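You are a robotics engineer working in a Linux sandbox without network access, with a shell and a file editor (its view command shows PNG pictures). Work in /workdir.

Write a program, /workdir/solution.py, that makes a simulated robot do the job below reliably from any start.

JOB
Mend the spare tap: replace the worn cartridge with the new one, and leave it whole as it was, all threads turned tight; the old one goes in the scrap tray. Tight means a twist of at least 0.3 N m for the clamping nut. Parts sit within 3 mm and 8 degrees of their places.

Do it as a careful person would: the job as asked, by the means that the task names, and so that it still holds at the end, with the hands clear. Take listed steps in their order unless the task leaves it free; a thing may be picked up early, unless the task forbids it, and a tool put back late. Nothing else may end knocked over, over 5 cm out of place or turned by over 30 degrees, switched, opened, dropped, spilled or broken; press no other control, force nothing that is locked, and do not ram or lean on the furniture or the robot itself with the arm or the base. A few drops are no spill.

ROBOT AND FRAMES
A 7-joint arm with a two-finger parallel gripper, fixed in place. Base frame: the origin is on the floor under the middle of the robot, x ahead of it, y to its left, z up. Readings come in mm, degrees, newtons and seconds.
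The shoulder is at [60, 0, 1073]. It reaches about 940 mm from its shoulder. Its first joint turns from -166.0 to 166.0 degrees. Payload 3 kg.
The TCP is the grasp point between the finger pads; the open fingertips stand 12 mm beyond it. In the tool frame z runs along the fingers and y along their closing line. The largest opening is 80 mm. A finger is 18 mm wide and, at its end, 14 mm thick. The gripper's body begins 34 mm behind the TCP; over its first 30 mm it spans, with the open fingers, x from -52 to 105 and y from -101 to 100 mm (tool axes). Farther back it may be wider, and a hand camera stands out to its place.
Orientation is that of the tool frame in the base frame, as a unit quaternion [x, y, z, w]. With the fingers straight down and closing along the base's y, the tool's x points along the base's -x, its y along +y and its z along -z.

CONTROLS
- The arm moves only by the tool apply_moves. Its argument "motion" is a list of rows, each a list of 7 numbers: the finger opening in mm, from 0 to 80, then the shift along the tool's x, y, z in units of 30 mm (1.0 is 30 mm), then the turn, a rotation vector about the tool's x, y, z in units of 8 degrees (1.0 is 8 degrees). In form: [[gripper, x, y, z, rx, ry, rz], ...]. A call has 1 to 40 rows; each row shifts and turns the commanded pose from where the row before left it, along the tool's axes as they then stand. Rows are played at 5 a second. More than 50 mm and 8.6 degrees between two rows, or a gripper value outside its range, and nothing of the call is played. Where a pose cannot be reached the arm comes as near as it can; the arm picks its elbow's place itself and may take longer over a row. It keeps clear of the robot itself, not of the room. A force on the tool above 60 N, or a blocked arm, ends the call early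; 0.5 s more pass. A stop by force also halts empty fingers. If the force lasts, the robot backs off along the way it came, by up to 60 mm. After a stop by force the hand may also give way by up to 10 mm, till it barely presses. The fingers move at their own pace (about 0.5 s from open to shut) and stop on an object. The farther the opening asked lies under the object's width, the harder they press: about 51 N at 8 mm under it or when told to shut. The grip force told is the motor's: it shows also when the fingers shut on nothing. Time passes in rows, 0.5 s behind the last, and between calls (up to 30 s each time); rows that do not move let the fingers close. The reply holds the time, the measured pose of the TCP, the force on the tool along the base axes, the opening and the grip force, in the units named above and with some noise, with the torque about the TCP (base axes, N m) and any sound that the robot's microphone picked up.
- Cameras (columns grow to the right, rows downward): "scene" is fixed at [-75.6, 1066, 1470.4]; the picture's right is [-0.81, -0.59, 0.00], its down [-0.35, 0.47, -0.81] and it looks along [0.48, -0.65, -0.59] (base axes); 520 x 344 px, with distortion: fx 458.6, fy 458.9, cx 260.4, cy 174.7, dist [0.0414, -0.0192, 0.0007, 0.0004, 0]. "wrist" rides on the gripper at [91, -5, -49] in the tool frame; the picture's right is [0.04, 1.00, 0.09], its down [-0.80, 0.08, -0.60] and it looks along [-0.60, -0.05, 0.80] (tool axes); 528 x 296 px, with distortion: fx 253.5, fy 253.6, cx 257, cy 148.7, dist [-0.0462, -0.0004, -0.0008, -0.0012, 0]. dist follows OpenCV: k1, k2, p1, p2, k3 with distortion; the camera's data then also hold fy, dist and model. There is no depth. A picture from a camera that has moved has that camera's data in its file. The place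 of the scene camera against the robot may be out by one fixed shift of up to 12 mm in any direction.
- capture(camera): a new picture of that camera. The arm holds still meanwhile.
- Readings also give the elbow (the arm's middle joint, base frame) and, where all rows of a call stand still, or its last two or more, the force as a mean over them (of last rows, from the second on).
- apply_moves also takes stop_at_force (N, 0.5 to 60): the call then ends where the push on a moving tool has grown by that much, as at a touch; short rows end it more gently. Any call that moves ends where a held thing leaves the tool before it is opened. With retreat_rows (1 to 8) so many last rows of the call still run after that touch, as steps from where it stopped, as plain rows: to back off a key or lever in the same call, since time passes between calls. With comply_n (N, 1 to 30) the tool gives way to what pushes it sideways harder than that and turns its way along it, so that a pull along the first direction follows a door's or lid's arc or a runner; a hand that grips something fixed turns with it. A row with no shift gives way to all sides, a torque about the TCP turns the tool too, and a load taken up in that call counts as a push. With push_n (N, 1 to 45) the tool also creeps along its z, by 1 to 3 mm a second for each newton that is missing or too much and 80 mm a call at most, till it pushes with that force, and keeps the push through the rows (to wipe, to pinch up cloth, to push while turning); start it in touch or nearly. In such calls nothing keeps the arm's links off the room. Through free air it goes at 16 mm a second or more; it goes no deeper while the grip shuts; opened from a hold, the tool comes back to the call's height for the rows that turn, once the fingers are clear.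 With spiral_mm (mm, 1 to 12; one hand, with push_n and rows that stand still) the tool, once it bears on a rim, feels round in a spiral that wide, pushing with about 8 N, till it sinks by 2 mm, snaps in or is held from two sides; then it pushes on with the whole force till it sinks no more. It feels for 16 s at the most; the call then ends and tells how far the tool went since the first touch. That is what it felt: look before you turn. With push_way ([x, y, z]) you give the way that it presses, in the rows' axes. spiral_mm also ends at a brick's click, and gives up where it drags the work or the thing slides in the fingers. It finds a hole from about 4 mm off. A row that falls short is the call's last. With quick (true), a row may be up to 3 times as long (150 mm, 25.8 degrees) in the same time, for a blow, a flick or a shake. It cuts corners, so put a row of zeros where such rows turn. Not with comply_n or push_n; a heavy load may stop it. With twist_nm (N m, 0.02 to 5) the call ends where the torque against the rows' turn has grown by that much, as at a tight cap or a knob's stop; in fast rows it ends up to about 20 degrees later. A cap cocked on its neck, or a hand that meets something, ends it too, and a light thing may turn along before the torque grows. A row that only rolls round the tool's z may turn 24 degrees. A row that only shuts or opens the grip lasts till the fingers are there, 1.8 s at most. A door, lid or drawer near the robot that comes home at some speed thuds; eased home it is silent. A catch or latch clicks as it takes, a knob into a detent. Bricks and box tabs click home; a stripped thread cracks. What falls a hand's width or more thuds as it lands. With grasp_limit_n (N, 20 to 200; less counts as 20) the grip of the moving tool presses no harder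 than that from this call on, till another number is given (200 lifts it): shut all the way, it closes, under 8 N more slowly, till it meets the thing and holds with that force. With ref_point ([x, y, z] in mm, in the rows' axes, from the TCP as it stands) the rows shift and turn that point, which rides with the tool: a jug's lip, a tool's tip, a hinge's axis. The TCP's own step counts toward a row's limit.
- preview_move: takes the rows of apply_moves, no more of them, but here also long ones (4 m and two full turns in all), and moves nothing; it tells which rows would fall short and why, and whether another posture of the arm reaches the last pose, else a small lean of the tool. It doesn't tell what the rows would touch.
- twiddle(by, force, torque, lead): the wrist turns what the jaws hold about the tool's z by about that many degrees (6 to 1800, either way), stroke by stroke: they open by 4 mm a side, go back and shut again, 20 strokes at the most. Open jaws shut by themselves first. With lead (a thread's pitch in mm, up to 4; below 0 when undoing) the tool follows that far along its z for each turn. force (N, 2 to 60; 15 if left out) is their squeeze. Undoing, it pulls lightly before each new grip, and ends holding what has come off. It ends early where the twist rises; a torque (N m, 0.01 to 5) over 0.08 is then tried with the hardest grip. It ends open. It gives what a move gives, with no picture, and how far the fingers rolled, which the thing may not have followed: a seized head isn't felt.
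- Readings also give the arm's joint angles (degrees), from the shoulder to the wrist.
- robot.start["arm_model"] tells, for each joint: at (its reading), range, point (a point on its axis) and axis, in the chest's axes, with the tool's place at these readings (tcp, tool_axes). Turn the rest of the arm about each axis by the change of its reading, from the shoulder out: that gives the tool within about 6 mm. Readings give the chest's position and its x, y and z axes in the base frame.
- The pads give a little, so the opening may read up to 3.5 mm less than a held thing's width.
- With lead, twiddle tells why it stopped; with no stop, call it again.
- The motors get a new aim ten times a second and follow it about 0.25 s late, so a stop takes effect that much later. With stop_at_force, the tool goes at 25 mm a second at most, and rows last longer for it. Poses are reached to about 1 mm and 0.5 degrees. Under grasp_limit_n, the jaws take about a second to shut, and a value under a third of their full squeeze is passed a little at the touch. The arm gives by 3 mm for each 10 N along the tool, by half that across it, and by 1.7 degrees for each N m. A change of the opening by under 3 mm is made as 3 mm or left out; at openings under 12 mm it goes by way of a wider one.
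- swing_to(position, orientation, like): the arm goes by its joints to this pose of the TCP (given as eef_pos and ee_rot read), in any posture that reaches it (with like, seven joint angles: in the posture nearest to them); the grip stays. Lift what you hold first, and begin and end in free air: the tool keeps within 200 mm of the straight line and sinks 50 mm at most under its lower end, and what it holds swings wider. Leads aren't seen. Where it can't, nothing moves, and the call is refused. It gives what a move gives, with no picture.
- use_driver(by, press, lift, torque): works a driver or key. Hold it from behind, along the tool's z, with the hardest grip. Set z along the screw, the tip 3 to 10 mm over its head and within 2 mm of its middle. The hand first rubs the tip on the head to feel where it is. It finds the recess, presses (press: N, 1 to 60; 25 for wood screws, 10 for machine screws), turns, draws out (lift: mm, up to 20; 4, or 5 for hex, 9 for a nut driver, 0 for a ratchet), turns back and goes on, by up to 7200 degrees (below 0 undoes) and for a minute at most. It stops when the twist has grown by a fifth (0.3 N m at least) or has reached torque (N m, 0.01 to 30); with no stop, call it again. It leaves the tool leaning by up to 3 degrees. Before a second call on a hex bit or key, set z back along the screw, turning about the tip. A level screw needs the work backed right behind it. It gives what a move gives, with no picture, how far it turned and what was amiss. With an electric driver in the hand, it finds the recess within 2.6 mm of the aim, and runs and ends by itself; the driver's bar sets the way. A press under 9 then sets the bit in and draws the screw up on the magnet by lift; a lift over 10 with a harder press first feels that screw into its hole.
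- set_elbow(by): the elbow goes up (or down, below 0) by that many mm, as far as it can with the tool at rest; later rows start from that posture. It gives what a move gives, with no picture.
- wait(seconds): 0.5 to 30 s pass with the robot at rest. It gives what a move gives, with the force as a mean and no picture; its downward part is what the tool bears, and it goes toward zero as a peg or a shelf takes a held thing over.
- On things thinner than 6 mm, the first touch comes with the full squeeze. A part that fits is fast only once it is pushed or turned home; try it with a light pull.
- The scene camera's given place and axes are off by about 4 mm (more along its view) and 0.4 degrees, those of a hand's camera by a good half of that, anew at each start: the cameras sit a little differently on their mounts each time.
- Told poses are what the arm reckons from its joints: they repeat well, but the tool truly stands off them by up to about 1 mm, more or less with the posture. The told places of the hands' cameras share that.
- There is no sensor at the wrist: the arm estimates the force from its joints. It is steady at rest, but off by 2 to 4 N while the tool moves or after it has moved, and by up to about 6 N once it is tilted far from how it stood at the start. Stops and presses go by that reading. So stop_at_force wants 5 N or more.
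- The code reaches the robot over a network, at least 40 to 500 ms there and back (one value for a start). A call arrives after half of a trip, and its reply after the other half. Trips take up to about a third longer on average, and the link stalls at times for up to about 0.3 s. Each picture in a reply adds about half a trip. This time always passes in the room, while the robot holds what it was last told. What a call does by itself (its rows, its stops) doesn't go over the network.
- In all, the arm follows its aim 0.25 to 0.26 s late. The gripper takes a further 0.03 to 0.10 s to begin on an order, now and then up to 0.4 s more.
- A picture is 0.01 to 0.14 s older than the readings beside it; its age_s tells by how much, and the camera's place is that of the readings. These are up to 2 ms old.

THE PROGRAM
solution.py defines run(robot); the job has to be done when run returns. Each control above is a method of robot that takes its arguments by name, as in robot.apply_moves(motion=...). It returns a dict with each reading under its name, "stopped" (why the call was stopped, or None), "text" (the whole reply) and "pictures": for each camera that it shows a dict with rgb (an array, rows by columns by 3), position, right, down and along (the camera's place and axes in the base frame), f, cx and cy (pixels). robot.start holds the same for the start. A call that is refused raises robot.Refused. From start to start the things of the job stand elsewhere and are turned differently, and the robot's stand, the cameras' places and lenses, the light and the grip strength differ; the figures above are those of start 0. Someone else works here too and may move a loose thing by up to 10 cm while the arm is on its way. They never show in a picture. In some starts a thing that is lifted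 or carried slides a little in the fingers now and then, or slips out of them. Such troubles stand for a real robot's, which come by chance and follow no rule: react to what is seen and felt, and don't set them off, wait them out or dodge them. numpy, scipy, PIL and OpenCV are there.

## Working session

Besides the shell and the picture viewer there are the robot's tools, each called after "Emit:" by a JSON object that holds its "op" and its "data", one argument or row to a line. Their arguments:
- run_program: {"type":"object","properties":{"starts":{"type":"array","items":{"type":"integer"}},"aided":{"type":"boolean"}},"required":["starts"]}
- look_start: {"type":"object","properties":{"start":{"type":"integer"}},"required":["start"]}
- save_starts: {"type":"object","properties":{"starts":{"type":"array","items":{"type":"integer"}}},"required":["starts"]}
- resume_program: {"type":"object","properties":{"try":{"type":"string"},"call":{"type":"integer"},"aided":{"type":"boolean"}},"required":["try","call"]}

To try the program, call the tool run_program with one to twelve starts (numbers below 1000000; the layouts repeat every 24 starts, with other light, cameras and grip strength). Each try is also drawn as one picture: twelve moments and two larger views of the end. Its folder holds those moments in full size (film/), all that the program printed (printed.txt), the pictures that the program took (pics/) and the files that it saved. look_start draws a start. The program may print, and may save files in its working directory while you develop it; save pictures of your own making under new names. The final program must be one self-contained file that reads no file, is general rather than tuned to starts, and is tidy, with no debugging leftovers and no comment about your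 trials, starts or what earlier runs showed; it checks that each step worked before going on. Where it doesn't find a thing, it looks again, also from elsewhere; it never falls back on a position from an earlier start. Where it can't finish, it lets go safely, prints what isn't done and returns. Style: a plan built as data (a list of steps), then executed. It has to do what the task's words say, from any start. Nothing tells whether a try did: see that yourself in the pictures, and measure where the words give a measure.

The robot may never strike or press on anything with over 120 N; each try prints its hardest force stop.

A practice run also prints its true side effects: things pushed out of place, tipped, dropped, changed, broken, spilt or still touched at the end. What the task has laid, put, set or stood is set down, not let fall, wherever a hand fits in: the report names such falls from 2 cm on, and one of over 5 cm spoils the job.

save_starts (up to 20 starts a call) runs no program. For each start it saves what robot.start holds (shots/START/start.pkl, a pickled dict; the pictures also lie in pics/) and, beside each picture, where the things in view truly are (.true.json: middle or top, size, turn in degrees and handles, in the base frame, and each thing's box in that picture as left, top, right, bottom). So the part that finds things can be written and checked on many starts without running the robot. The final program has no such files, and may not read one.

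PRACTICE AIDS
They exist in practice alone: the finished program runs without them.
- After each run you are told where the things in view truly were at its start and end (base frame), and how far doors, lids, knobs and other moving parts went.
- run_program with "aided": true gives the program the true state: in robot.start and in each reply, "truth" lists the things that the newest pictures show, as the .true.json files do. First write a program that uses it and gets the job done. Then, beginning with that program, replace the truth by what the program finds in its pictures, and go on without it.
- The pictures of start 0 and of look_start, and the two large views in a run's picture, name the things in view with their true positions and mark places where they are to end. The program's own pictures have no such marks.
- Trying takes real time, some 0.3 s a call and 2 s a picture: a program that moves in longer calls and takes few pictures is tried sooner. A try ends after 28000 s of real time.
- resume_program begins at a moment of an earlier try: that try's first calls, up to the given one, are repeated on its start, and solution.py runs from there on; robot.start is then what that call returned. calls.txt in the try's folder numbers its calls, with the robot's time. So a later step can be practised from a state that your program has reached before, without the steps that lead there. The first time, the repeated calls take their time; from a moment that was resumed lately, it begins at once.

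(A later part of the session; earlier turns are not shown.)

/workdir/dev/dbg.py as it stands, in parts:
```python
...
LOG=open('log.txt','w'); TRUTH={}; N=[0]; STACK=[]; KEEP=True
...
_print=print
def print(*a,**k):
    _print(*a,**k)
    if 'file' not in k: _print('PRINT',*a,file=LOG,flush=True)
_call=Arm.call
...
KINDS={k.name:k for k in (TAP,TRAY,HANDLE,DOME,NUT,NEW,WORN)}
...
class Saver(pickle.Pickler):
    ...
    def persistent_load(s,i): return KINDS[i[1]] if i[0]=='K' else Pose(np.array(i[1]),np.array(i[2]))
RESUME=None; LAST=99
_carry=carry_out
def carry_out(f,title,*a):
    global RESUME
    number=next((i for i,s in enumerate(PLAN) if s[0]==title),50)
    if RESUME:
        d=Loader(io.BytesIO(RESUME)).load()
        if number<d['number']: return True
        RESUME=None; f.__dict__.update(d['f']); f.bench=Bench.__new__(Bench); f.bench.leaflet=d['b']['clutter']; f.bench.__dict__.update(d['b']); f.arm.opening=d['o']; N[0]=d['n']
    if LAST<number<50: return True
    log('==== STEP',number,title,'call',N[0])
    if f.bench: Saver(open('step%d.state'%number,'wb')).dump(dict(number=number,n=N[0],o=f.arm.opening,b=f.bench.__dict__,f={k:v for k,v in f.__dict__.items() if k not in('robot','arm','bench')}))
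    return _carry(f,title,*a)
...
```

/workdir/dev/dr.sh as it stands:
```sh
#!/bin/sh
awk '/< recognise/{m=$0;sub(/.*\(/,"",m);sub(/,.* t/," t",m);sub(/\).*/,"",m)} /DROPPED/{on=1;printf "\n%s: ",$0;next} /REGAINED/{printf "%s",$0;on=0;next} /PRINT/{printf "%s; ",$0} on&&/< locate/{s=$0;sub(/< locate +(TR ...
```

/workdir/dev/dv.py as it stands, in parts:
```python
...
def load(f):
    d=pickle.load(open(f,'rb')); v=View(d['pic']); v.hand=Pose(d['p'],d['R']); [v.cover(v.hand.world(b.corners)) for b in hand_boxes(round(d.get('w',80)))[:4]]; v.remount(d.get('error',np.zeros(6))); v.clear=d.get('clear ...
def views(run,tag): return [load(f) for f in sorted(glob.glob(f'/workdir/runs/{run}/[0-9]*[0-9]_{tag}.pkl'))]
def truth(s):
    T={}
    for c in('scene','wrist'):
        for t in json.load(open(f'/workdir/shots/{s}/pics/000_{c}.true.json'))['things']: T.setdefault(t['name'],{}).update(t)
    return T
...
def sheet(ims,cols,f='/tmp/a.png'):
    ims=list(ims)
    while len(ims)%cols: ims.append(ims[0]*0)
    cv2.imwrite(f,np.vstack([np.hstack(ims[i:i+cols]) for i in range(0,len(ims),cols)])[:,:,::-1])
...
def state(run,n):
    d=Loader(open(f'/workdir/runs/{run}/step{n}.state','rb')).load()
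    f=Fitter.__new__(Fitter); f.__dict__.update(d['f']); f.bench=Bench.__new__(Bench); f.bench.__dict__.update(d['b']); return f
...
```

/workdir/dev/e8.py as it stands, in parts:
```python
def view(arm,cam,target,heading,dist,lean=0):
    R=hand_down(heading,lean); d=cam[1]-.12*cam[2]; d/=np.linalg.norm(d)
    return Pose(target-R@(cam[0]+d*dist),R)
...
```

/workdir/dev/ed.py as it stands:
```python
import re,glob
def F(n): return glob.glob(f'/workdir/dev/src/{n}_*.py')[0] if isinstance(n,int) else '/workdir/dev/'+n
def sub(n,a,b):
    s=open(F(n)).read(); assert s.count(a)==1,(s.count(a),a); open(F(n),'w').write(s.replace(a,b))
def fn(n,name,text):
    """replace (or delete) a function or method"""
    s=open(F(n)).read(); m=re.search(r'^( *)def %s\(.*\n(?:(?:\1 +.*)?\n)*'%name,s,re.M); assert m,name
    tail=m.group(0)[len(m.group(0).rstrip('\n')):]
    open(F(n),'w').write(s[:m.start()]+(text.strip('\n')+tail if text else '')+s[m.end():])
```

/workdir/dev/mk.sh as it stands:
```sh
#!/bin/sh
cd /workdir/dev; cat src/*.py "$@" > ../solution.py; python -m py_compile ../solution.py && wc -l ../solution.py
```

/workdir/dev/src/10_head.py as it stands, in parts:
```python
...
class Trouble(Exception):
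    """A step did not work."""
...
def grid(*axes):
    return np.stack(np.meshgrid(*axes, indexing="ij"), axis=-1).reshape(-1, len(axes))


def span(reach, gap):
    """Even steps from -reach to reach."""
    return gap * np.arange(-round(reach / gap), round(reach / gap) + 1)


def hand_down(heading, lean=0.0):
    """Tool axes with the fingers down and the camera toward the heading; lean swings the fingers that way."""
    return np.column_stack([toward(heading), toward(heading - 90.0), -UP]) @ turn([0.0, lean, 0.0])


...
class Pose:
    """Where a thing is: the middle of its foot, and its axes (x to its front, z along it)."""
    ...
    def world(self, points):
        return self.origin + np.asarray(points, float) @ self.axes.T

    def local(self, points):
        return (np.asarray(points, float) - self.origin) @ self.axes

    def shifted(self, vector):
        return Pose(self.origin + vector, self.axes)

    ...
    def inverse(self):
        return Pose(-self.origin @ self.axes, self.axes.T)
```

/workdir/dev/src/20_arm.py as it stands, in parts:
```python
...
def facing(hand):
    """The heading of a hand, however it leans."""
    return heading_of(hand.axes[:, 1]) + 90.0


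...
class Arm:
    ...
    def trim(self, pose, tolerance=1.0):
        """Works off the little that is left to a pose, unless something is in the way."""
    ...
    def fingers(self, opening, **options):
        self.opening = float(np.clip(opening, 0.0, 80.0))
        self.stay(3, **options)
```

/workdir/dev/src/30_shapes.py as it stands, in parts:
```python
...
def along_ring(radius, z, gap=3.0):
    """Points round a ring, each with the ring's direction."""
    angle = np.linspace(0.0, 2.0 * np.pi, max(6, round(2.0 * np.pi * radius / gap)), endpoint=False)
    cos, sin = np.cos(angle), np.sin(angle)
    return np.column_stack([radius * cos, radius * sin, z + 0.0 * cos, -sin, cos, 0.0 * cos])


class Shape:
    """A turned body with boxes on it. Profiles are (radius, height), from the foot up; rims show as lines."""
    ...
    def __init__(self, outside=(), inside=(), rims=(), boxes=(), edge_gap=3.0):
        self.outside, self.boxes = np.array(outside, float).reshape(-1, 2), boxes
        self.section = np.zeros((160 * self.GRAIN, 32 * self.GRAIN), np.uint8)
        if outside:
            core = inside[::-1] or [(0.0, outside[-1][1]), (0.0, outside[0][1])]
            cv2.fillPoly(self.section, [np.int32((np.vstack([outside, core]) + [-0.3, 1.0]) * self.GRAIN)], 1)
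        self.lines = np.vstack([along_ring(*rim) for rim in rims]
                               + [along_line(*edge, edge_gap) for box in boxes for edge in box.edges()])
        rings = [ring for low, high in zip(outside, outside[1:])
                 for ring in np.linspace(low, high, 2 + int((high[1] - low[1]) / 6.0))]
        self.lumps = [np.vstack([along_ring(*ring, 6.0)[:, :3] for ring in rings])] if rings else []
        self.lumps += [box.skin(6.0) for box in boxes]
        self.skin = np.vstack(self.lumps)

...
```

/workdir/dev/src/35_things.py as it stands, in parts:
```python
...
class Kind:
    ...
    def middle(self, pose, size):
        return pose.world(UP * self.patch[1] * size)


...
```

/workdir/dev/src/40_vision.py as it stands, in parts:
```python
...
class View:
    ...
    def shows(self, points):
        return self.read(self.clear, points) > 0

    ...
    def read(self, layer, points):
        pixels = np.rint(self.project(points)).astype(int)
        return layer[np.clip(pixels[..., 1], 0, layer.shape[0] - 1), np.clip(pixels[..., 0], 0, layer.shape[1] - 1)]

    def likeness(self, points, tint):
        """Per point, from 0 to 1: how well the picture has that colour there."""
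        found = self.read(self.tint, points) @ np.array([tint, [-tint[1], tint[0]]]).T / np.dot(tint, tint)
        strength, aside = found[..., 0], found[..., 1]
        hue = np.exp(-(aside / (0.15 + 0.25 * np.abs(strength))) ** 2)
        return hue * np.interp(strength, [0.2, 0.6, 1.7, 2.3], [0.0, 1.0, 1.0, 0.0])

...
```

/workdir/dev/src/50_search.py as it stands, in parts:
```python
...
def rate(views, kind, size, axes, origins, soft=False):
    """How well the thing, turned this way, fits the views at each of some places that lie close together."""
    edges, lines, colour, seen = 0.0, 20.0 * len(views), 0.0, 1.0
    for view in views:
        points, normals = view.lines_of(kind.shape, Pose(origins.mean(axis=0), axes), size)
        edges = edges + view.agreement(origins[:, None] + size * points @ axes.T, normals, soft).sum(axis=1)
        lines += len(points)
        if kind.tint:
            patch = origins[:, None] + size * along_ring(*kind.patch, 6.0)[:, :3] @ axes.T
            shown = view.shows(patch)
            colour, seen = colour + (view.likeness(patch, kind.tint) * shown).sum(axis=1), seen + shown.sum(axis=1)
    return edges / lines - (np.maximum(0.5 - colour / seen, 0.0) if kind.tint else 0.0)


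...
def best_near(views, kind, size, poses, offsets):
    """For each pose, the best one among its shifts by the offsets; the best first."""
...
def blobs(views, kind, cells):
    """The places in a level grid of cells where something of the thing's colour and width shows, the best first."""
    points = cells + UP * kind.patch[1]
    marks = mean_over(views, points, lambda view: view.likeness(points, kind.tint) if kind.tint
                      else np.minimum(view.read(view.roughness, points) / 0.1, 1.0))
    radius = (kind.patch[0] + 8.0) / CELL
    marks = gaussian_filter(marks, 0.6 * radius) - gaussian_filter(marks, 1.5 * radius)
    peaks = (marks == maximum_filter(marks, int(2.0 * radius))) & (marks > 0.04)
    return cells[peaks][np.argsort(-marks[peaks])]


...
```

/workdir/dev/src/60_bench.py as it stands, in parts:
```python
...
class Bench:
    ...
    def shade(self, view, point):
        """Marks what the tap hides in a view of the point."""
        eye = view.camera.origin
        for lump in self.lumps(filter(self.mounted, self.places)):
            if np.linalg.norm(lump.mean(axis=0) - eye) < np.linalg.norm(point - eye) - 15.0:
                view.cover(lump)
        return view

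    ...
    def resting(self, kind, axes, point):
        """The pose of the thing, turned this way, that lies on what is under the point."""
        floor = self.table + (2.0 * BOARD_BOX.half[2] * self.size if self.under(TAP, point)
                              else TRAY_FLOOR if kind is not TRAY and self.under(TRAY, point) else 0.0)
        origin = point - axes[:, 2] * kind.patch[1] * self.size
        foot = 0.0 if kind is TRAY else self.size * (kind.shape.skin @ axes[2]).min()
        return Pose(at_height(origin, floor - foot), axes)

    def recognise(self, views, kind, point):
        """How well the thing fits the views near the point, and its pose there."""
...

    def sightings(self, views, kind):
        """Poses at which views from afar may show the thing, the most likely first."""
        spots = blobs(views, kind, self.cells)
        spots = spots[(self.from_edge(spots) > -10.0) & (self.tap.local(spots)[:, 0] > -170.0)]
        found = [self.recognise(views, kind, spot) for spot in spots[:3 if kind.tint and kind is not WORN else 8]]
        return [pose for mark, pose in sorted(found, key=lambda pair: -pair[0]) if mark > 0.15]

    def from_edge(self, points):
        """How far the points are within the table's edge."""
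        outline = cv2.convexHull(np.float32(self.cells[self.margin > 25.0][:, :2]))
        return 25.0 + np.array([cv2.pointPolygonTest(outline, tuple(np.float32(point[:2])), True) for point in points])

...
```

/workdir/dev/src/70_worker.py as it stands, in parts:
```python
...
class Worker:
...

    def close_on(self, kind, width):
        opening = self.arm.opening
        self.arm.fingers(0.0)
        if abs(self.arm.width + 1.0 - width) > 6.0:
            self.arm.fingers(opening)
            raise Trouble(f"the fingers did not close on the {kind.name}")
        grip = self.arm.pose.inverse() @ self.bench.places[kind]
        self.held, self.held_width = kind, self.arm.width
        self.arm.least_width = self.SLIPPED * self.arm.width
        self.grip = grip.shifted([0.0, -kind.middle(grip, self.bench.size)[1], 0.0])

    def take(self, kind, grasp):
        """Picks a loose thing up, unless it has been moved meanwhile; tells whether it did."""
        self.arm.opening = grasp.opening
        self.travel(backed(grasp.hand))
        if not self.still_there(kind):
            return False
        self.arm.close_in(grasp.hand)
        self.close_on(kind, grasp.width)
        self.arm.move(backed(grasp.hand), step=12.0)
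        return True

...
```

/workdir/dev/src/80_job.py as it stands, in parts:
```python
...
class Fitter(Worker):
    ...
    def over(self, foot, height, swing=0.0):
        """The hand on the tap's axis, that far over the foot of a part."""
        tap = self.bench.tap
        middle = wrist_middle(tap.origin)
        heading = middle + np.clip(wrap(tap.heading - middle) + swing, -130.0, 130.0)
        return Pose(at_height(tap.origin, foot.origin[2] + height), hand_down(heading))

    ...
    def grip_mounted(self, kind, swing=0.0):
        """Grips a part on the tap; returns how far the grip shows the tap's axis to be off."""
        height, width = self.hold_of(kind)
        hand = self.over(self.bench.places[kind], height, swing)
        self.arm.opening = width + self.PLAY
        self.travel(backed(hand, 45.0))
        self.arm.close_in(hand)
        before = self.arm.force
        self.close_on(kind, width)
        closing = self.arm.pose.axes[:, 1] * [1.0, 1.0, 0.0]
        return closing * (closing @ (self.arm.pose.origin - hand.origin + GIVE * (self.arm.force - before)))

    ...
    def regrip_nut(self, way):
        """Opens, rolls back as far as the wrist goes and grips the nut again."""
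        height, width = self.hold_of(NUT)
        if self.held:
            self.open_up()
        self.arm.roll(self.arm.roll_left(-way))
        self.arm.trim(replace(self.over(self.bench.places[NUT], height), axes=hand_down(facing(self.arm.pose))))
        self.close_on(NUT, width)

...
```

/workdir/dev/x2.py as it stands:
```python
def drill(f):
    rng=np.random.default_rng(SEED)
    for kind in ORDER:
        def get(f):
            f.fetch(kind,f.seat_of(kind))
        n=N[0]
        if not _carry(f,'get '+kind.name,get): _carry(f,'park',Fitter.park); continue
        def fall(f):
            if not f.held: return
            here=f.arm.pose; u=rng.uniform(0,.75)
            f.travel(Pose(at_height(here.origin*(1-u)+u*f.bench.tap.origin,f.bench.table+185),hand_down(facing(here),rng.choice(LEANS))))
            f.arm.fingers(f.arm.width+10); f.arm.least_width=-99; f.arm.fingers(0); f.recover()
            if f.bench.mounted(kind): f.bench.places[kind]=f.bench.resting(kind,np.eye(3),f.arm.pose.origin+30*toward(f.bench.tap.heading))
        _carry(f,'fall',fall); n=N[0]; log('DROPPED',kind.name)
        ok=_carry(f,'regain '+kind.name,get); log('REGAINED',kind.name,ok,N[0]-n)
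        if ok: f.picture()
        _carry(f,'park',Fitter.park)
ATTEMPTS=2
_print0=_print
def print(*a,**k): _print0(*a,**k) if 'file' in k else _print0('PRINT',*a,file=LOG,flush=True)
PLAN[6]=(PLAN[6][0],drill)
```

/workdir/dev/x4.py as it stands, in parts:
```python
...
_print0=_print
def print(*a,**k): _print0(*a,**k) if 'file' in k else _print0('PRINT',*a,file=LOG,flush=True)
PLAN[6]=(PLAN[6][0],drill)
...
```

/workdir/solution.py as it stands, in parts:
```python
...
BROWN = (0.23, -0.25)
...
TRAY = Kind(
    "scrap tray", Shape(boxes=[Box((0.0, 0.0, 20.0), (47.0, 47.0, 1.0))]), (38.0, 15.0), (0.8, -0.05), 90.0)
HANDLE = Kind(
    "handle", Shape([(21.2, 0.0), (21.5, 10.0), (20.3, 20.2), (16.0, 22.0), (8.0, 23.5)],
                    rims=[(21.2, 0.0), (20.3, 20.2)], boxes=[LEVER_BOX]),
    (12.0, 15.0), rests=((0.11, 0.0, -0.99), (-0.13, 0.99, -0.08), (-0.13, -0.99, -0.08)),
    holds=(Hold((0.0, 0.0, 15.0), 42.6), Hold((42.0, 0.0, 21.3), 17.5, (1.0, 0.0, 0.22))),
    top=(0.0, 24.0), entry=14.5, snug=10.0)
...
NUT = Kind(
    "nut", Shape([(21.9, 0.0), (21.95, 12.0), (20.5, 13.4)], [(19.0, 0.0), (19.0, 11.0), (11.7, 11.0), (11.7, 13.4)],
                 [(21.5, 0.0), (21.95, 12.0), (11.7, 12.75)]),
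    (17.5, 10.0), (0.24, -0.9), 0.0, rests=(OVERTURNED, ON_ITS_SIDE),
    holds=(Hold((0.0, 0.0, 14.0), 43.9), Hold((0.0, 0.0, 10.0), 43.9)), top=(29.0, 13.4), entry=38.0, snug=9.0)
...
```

Emit:
{"op": "resume_program", "data": {
  "try": "025_start13",
  "call": 145,
  "aided": true
}}

```text
start 13: the program ran to its end; ended at 3356 s after 1113 calls; force stops 0; side effects: none; picture: runs/030_start13/film.png
truly, at the start (base frame, mm): new cartridge middle [376.0, 307.0, 773.0], turned 147.0 degrees; dome cover middle [493.0, 521.0, 851.0], turned -82.0 degrees; mixer handle middle [459.0, 516.0, 884.0], turned -82.0 degrees; scrap tray top [489.0, 361.0, 747.0], turned 44.0 degrees
truly, at the end (base frame, mm): new cartridge middle [298.0, 719.0, 759.0], turned -68.0 degrees; clamping nut middle [380.0, 500.0, 750.0], turned 61.0 degrees; dome cover middle [367.0, 589.0, 756.0], turned -172.0 degrees; mixer handle middle [433.0, 410.0, 761.0], turned 18.0 degrees; worn cartridge middle [488.0, 361.0, 777.0], turned -81.0 degrees; scrap tray top [490.0, 360.0, 747.0], turned 44.0 degrees; dish soap bar middle [572.0, 245.0, 754.0], turned -46.0 degrees; scrap tray middle [490.0, 360.0, 754.0], turned 44.0 degrees; green mailer left inner wall middle [453.0, 151.0, 745.0], turned to 0.0 degrees (shut 90.0, open 0.0); green mailer left wall top middle [458.0, 117.0, 745.0], turned to 0.0 degrees (shut 90.0, open 0.0); green mailer left back ear middle [554.0, 87.0, 745.0], turned to 0.0 degrees (shut 90.0, open 0.0); green mailer left outer wall middle [462.0, 83.0, 745.0], turned to 0.0 degrees (shut 90.0, open 0.0); green mailer left lid wing middle [649.0, 87.0, 745.0], turned to 0.0 degrees (shut 90.0, open 0.0); green mailer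 left front ear middle [372.0, 63.0, 745.0], turned to -0.0 degrees (shut 90.0, open 0.0); spare tap leaflet middle [725.0, 506.0, 876.0], turned -84.0 degrees; green mailer back wall middle [572.0, -39.0, 745.0], turned to -0.0 degrees (shut 90.0, open 0.0)
truly, parts that move: green mailer left inner wall turns from 90 (shut) to 0 (open) degrees: 0 at the start, 0 to 0 on the way, 0 at the end; green mailer left wall top turns from 90 (shut) to 0 (open) degrees: 0 at the start, 0 to 0 on the way, 0 at the end; green mailer left outer wall turns from 90 (shut) to 0 (open) degrees: 0 at the start, 0 to 0 on the way, 0 at the end; green mailer left front ear turns from 90 (shut) to 0 (open) degrees: -0 at the start, -0 to -0 on the way, -0 at the end; green mailer left back ear turns from 90 (shut) to 0 (open) degrees: 0 at the start, 0 to 0 on the way, 0 at the end; green mailer left lid wing turns from 90 (shut) to 0 (open) degrees: 0 at the start, 0 to 0 on the way, 0 at the end; green mailer front wall turns from 90 (shut) to 0 (open) degrees: 0 at the start, 0 to 0 on the way, 0 at the end; green mailer back wall turns from 90 (shut) to 0 (open) degrees: -0 at the start, -0 to -0 on the way, -0 at the end
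```

```bash
cd /workdir/dev; ls ../runs | tail -1; ./dr.sh $(ls ../runs | tail -1)
```

```text
030_start13

DROPPED handle: PRINT looking for the handle; L(0.48 t90  [ 0.3 -38.9 -22.8] T 90 ) G(t175 f231 room 2) L(0.47 t91  [-10.9 -36.6 -24.8] T 90 ) PRINT regain handle: the fingers cannot get at the handle; L(0.46 t90  [-10.9 -37. -25.3] T 90 ) G(t175 f215 room 24) L(0.47 t91  [-11.5 -37.1 -24.7] T 90 ) PRINT regain handle: the fingers cannot get at the handle; REGAINED handle False 96PRINT spoil: there is no free spot for the handle; PRINT looking for the handle; PRINT looking for the handle; PRINT spoil: the handle is nowhere to be seen; PRINT looking for the handle; PRINT looking for the handle; PRINT spoil: the handle is nowhere to be seen; PRINT looking for the handle; PRINT looking for the handle; PRINT spoil: the handle is nowhere to be seen; 
DROPPED handle: L(0.46 t90  [ 1.8 -40. -22.8] T 90 ) G(t160 f158 room 19) L(0.51 t0  [-0.1 0.4 -0.2] T 0 ) G(t180 f57 room 24) REGAINED handle True 38
DROPPED handle: PRINT looking for the handle; PRINT looking for the handle; L(0.49 t90  [ -4.7 -38.6 -22.8] T 90 ) G(t170 f147 room 2) L(0.52 t0  [ 0.3 -0.2 -0.1] T 0 ) G(t180 f58 room 22) REGAINED handle True 93
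DROPPED new cartridge: L(0.70 t0  [-0.4 -0.8 -0.3] T 0 key 1.16 ) G(t180 f30 room 23) REGAINED new cartridge True 13
DROPPED handle: PRINT looking for the handle; PRINT looking for the handle; PRINT regain handle: the handle is nowhere to be seen; PRINT looking for the handle; PRINT looking for the handle; PRINT regain handle: the handle is nowhere to be seen; REGAINED handle False 171
DROPPED nut: L(0.82 t0  [ 0.2 -0.1 -0.1] T 0 ) G(t180 f51 room 6) REGAINED nut True 13
DROPPED dome: PRINT looking for the dome; L(0.64 t0  [ 0.1 -0.6 -0.1] T 0 ) G(t180 f-32 room 6) REGAINED dome True 33
DROPPED new cartridge: PRINT looking for the new cartridge; L(0.44 t90  [-25.5 -10.7 -29.8] T 90 key 0.20 ) PRINT regain new cartridge: the fingers cannot get at the new cartridge; L(0.45 t90  [-25.6 -10.7 -29.8] T 90 key 0.17 ) PRINT regain new cartridge: the fingers cannot get at the new cartridge; REGAINED new cartridge False 38PRINT looking for the handle; PRINT looking for the handle; PRINT get handle: the handle is nowhere to be seen; PRINT looking for the handle; PRINT looking for the handle; PRINT get handle: the handle is nowhere to be seen; PRINT the tap is mended; 
```

```bash
cd /workdir/dev; L=../runs/030_start13/log.txt; awk '/^< recognise handle/&&p~/^    #/{print} /^> take |^> looks_bare|^< looks_bare|PRINT|HELD/{print} {p=$0}' $L | grep -v looking | cut -c1-90 | sed -n '1,26p' | sed 's/  cpu.*//'
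cat > h7.py <<'EOF'
from dv import *
V=views('030_start13','look_round')
sheet([V[i].rgb.astype(np.uint8) for i in (-5,-4,-3,-2)],2)
print({k:(v['centre'],v['yaw'],v['tilt']) for w in V[-6:] for k,v in w.truth.items() if 'mixer' in k or 'new' in k})
EOF
python h7.py; tail -32 $L | grep recognise | tail -8 | cut -c1-70
```

```text
< recognise handle (0.52, [379.9 500.5 743.5] h158.1 t0)
> take handle G([379.9 500.5 761.3] h-161.9 t150 f198 room 14)
> looks_bare [380.1 499.9 743.4]
  HELD handle TRUE-est [-48.8 -22.   10.8] yaw 79.1 tilt 85
< looks_bare  True
< recognise handle (0.17, [364.6 461.2 764.7] h-117.8 t90)
< recognise handle (0.48, [358.5 451.2 764.5] h-116.8 t90)
> take handle G([321.1 424.  758.3] h-129.4 t175 f231 room 2)
> looks_bare [380.1 499.9 743.4]
  HELD handle TRUE-est [ -6.4 -42.7 -22.6] yaw -101.7 tilt 92
< looks_bare  False
> looks_bare [432.2 249.9 743.4]
  HELD handle TRUE-est [ 42.8  -6.3 -22.6] yaw -101.3 tilt 91
< looks_bare  False
> looks_bare [383.5 682.4 743.4]
  HELD handle TRUE-est [ -6.4 -42.6 -22.7] yaw -101.7 tilt 91
< looks_bare  False
> looks_bare [311.5 656.6 743.4]
  HELD handle TRUE-est [  3.7 -44.6 -22.6] yaw -104.4 tilt 92
< looks_bare  False
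> looks_bare [316.4 520.9 743.4]
  HELD handle TRUE-est [ -6.  -43.5 -22.5] yaw -101.7 tilt 92
< looks_bare  False
> looks_bare [345.4 221.9 743.4]
  HELD handle TRUE-est [-17.3 -40.1 -22.2] yaw -101.7 tilt 91
< looks_bare  True
{'new cartridge': ([399.0, 669.0, 773.0], -61.0, 0), 'mixer handle': ([433.0, 410.0, 761.0], 18.0, 0)}
< recognise handle (0.36, [304.2 720.9 743.4] h13.0 t0)  cpu6
< recognise handle (0.36, [304.  721.1 743.4] h13.0 t0)  cpu6
< recognise handle (0.22, [581.4 362.2 764.7] h124.7 t90)  cpu6
< recognise handle (0.19, [448.  362.4 747.4] h106.5 t0)  cpu7
< recognise handle (0.24, [489.4 320.  747.3] h117.4 t0)  cpu6
< recognise handle (0.00, [303.7 720.7 767.5] h66.7 t174)  cpu6
< recognise handle (0.00, [303.4 720.8 767.4] h67.8 t174)  cpu5
< recognise handle (0.24, [568.3 264.4 743.4] h-40.5 t0)  cpu6
```

View /tmp/a.png

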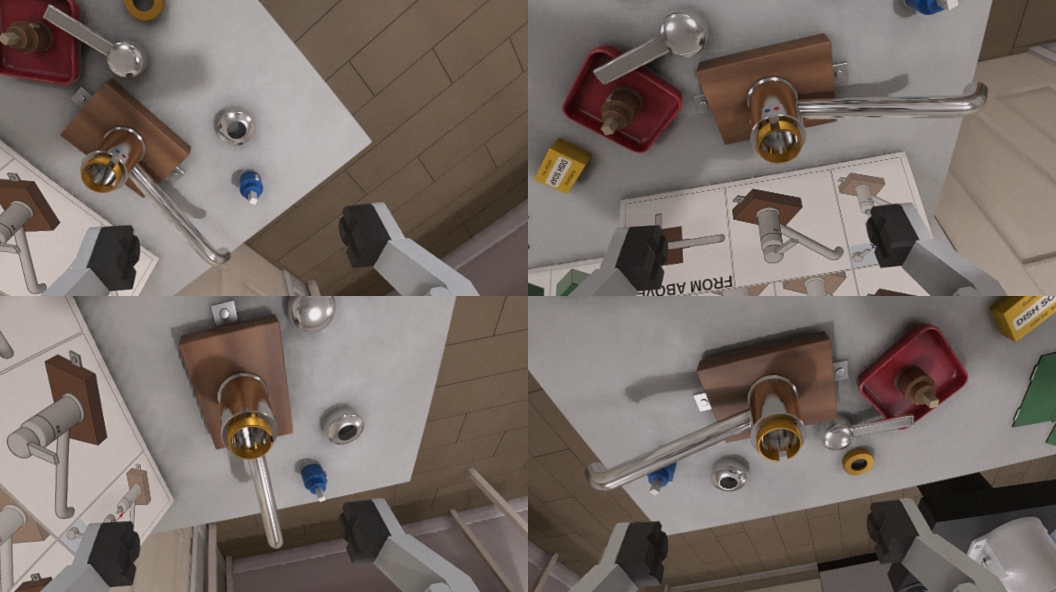

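```bash
cd /workdir/dev; python - <<'EOF'
from ed import *
sub(30,'''        self.section = np.zeros''','''        self.body = Shape(outside, inside, rims) if boxes and rims else self
        self.section = np.zeros''')
fn(60,'sightings','''
    def outlines(self, views, kind):
        """The places where the outline of the thing's round body shows, however it lies; the best first."""
        body, spots = replace(kind, shape=kind.shape.body), []
        turns = [np.eye(3), hand_down(0.0)] + [hand_down(heading, 90.0) for heading in range(0, 360, 24)]
        tiles = self.in_play(self.cells[::9, ::9].reshape(-1, 3))
        poses = [self.resting(body, axes, tile) for axes, tile in product(turns, tiles)]
        for pose in best_near(views, body, self.size, poses, grid(span(24.0, 3.0), span(24.0, 3.0), [0.0])):
            spot = kind.middle(pose, self.size)
            if all(np.linalg.norm(spot - other) > 35.0 for other in spots):
                spots.append(spot)
        return spots

    def sightings(self, views, kind):
        """Poses at which views from afar may show the thing, the most likely first."""
        spots = (self.outlines(views, kind)[:5] if kind.tint in (None, BROWN)
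                 else self.in_play(blobs(views, kind, self.cells))[:3])
        found = [self.recognise(views, kind, spot) for spot in spots]
        return [pose for mark, pose in sorted(found, key=lambda pair: -pair[0]) if mark > 0.15]

    def in_play(self, points):
        """Those of the points that are on the table, before the leaflet."""
        return points[(self.from_edge(points) > -10.0) & (self.tap.local(points)[:, 0] > -170.0)]
''')
sub('dbg.py',"    if 'file' not in k: _print('PRINT',*a,file=LOG,flush=True)","    if 'file' not in k: _print('PRINT',*a,file=LOG,flush=True); keep_state()")
sub('dbg.py',"RESUME=None; LAST=99\n","RESUME=None; LAST=99; FIT=[]\ndef keep_state():\n    f=FIT[-1]\n    if f.bench: Saver(open('step%d.state'%(1000+N[0]),'wb')).dump(dict(n=N[0],b=f.bench.__dict__,f={k:v for k,v in f.__dict__.items() if k not in('robot','arm','bench')}))\n")
sub('dbg.py',"    global RESUME\n","    global RESUME\n    FIT.append(f)\n")
for x in('x2.py','x4.py'): sub(x,"else _print0('PRINT',*a,file=LOG,flush=True)","else (_print0('PRINT',*a,file=LOG,flush=True),keep_state())")
EOF
cat > h7.py <<'EOF'
from dv import *
from multiprocessing import Pool
def job(a):
    run,i,kind=a; kind=KINDS[kind]; b=state(run,6).bench; b.places={TRAY:b.places[TRAY]}
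    W=[b.shade(load(f),b.tap.origin) for f in sorted(glob.glob(f'/workdir/runs/{run}/*_look_round.pkl'),key=lambda f:int(f.split('/')[-1].split('_')[0]))[6*i:6*i+6]]
    T=[v.truth[n] for v in W for n in v.truth if kind.name in n]
    if not T: return '-'
    t=T[0]; t0=time.process_time(); S=b.outlines(W,kind)[:5]; t0=time.process_time()-t0
    R=[b.recognise(W,kind,s) for s in S]
    return f"{run} {i} {kind.name} tilt {t['tilt']} cpu{t0:.0f} "+' '.join('%.2f@%.0f'%(m,np.linalg.norm((p.world([35 if kind is HANDLE else 0,0,15])-t['centre'])[:2])) for m,p in R)
J=[('030_start13',i,'handle') for i in (0,7,8,9,10)]+[('030_start13',13,'dome'),('030_start13',9,'worn cartridge'),('027_start15',0,'handle'),('027_start15',2,'handle'),('025_start16',0,'dome'),('029_start15',1,'handle'),('029_start15',1,'dome')]
with Pool(4) as P: print('\n'.join(P.map(job,J)))
V=views('030_start13','looks_bare'); fs=sorted(glob.glob('/workdir/runs/030_start13/[0-9][0-9][0-9]_looks_bare.pkl'))
ims=[]
for f in fs[1:3]:
    d=pickle.load(open(f,'rb')); im=d['pic']['rgb'].copy(); im[cv2.Canny(d['clear']*255,50,100)>0]=(0,255,0); ims.append(im)
sheet(ims,2)
EOF
python h7.py
```

```text
030_start13 0 handle tilt 90 cpu17 0.42@35 0.24@204 0.32@174 0.26@157 0.14@247
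030_start13 7 handle tilt 90 cpu17 0.44@36 0.31@170 0.24@217 0.26@166 0.13@245
030_start13 8 handle tilt 90 cpu16 0.44@40 0.29@170 0.23@217 0.26@102 0.28@324
030_start13 9 handle tilt 0 cpu17 0.42@90 0.32@179 0.25@111 0.51@1 0.13@105
030_start13 10 handle tilt 0 cpu17 0.42@103 0.31@202 0.22@109 0.49@1 0.28@228
030_start13 13 dome tilt 0 cpu21 0.54@85 0.56@1 0.07@183 0.32@168 0.27@371
030_start13 9 worn cartridge tilt 0 cpu24 0.54@2 0.11@409 0.10@194 0.09@189 0.09@105
027_start15 0 handle tilt 90 cpu21 0.52@143 0.35@81 0.32@273 0.31@189 0.13@158
027_start15 2 handle tilt 174 cpu21 0.54@144 0.58@1 0.32@258 0.32@82 0.29@186
025_start16 0 dome tilt 0 cpu28 0.32@157 0.08@41 0.23@375 0.21@467 0.25@293
029_start15 1 handle tilt 90 cpu22 0.53@180 0.37@19 0.30@240 0.31@184 0.14@144
029_start15 1 dome tilt 0 cpu26 0.54@89 0.55@2 0.32@372 0.33@107 0.05@185
```

View /tmp/a.png

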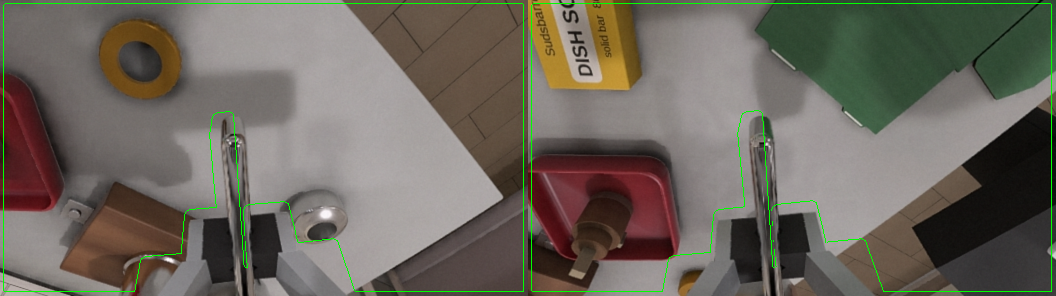

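```bash
cd /workdir/dev; python - <<'EOF'
from ed import *
fn(70,'close_on','''
    def close_on(self, kind, width, point):
        """Grips a thing where it is that wide; the fingers bring that point of it to their middle."""
        opening = self.arm.opening
        self.arm.fingers(0.0)
        if abs(self.arm.width + 1.0 - width) > min(6.0, 0.7 * width):
            self.arm.fingers(opening)
            raise Trouble(f"the fingers did not close on the {kind.name}")
        self.held, self.held_width = kind, self.arm.width
        self.arm.least_width = self.SLIPPED * self.arm.width
        hand = self.arm.pose
        self.grip = (hand.inverse() @ self.bench.places[kind]).shifted(hand.local(point) * [0.0, -1.0, 0.0])
''')
sub(70,"self.close_on(kind, grasp.width)","self.close_on(kind, grasp.width, grasp.hand.origin)")
sub(80,"self.close_on(kind, width)","self.close_on(kind, width, hand.origin)")
sub(80,'''        self.arm.trim(replace(self.over(self.bench.places[NUT], height), axes=hand_down(facing(self.arm.pose))))
        self.close_on(NUT, width)''','''        point = self.over(self.bench.places[NUT], height).origin
        self.arm.trim(Pose(point, hand_down(facing(self.arm.pose))))
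        self.close_on(NUT, width, point)''')
sub(40,'''        found = self.read(self.tint, points) @''','''        if tint is None:
            return np.interp(np.linalg.norm(self.read(self.tint, points), axis=-1), [0.3, 0.5], [1.0, 0.0])
        found = self.read(self.tint, points) @''')
sub(50,'''        if kind.tint:
            patch = origins[:, None] + size * along_ring(*kind.patch, 6.0)[:, :3] @ axes.T
            shown = view.shows(patch)
            colour, seen = colour + (view.likeness(patch, kind.tint) * shown).sum(axis=1), seen + shown.sum(axis=1)
    return edges / lines - (np.maximum(0.5 - colour / seen, 0.0) if kind.tint else 0.0)
''','''        patch = origins[:, None] + size * along_ring(*kind.patch, 6.0)[:, :3] @ axes.T
        shown = view.shows(patch)
        colour, seen = colour + (view.likeness(patch, kind.tint) * shown).sum(axis=1), seen + shown.sum(axis=1)
    return edges / lines - np.maximum(0.5 - colour / seen, 0.0)
''')
sub(50,'''view.likeness(points, kind.tint) if kind.tint
                      else np.minimum(view.read(view.roughness, points) / 0.1, 1.0))''','view.likeness(points, kind.tint))')
sub(60,"self.outlines(views, kind)[:5]","self.outlines(views, kind)[:7]")
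EOF
python h7.py | head -9; ./mk.sh dbg.py
```

```text
030_start13 0 handle tilt 90 cpu24 0.24@44 0.24@204 0.32@174 0.42@2 0.14@110
030_start13 7 handle tilt 90 cpu23 0.25@48 0.31@170 0.24@217 0.14@117 0.42@3
030_start13 8 handle tilt 90 cpu23 0.29@170 0.23@217 0.20@48 0.43@2 0.21@180
030_start13 9 handle tilt 0 cpu24 0.23@54 0.32@179 0.25@111 0.51@1 0.17@293
030_start13 10 handle tilt 0 cpu23 0.31@202 0.22@109 0.49@1 0.20@55 0.25@287
030_start13 13 dome tilt 0 cpu31 0.56@1 0.32@82 0.32@168 0.23@219 0.23@145
030_start13 9 worn cartridge tilt 0 cpu23 0.54@2 0.11@409 0.10@194 0.09@189 0.09@105
027_start15 0 handle tilt 90 cpu30 0.32@273 0.32@39 0.29@132 0.31@189 0.25@136
027_start15 2 handle tilt 174 cpu30 0.58@1 0.32@258 0.29@107 0.29@186 0.26@76
1561 ../solution.py
```

```bash
cd /workdir/dev; python - <<'EOF'
from ed import *
sub(60,"self.outlines(views, kind)[:7]","self.outlines(views, kind)[:10]")
EOF
./mk.sh dbg.py
```

```text
1561 ../solution.py
```

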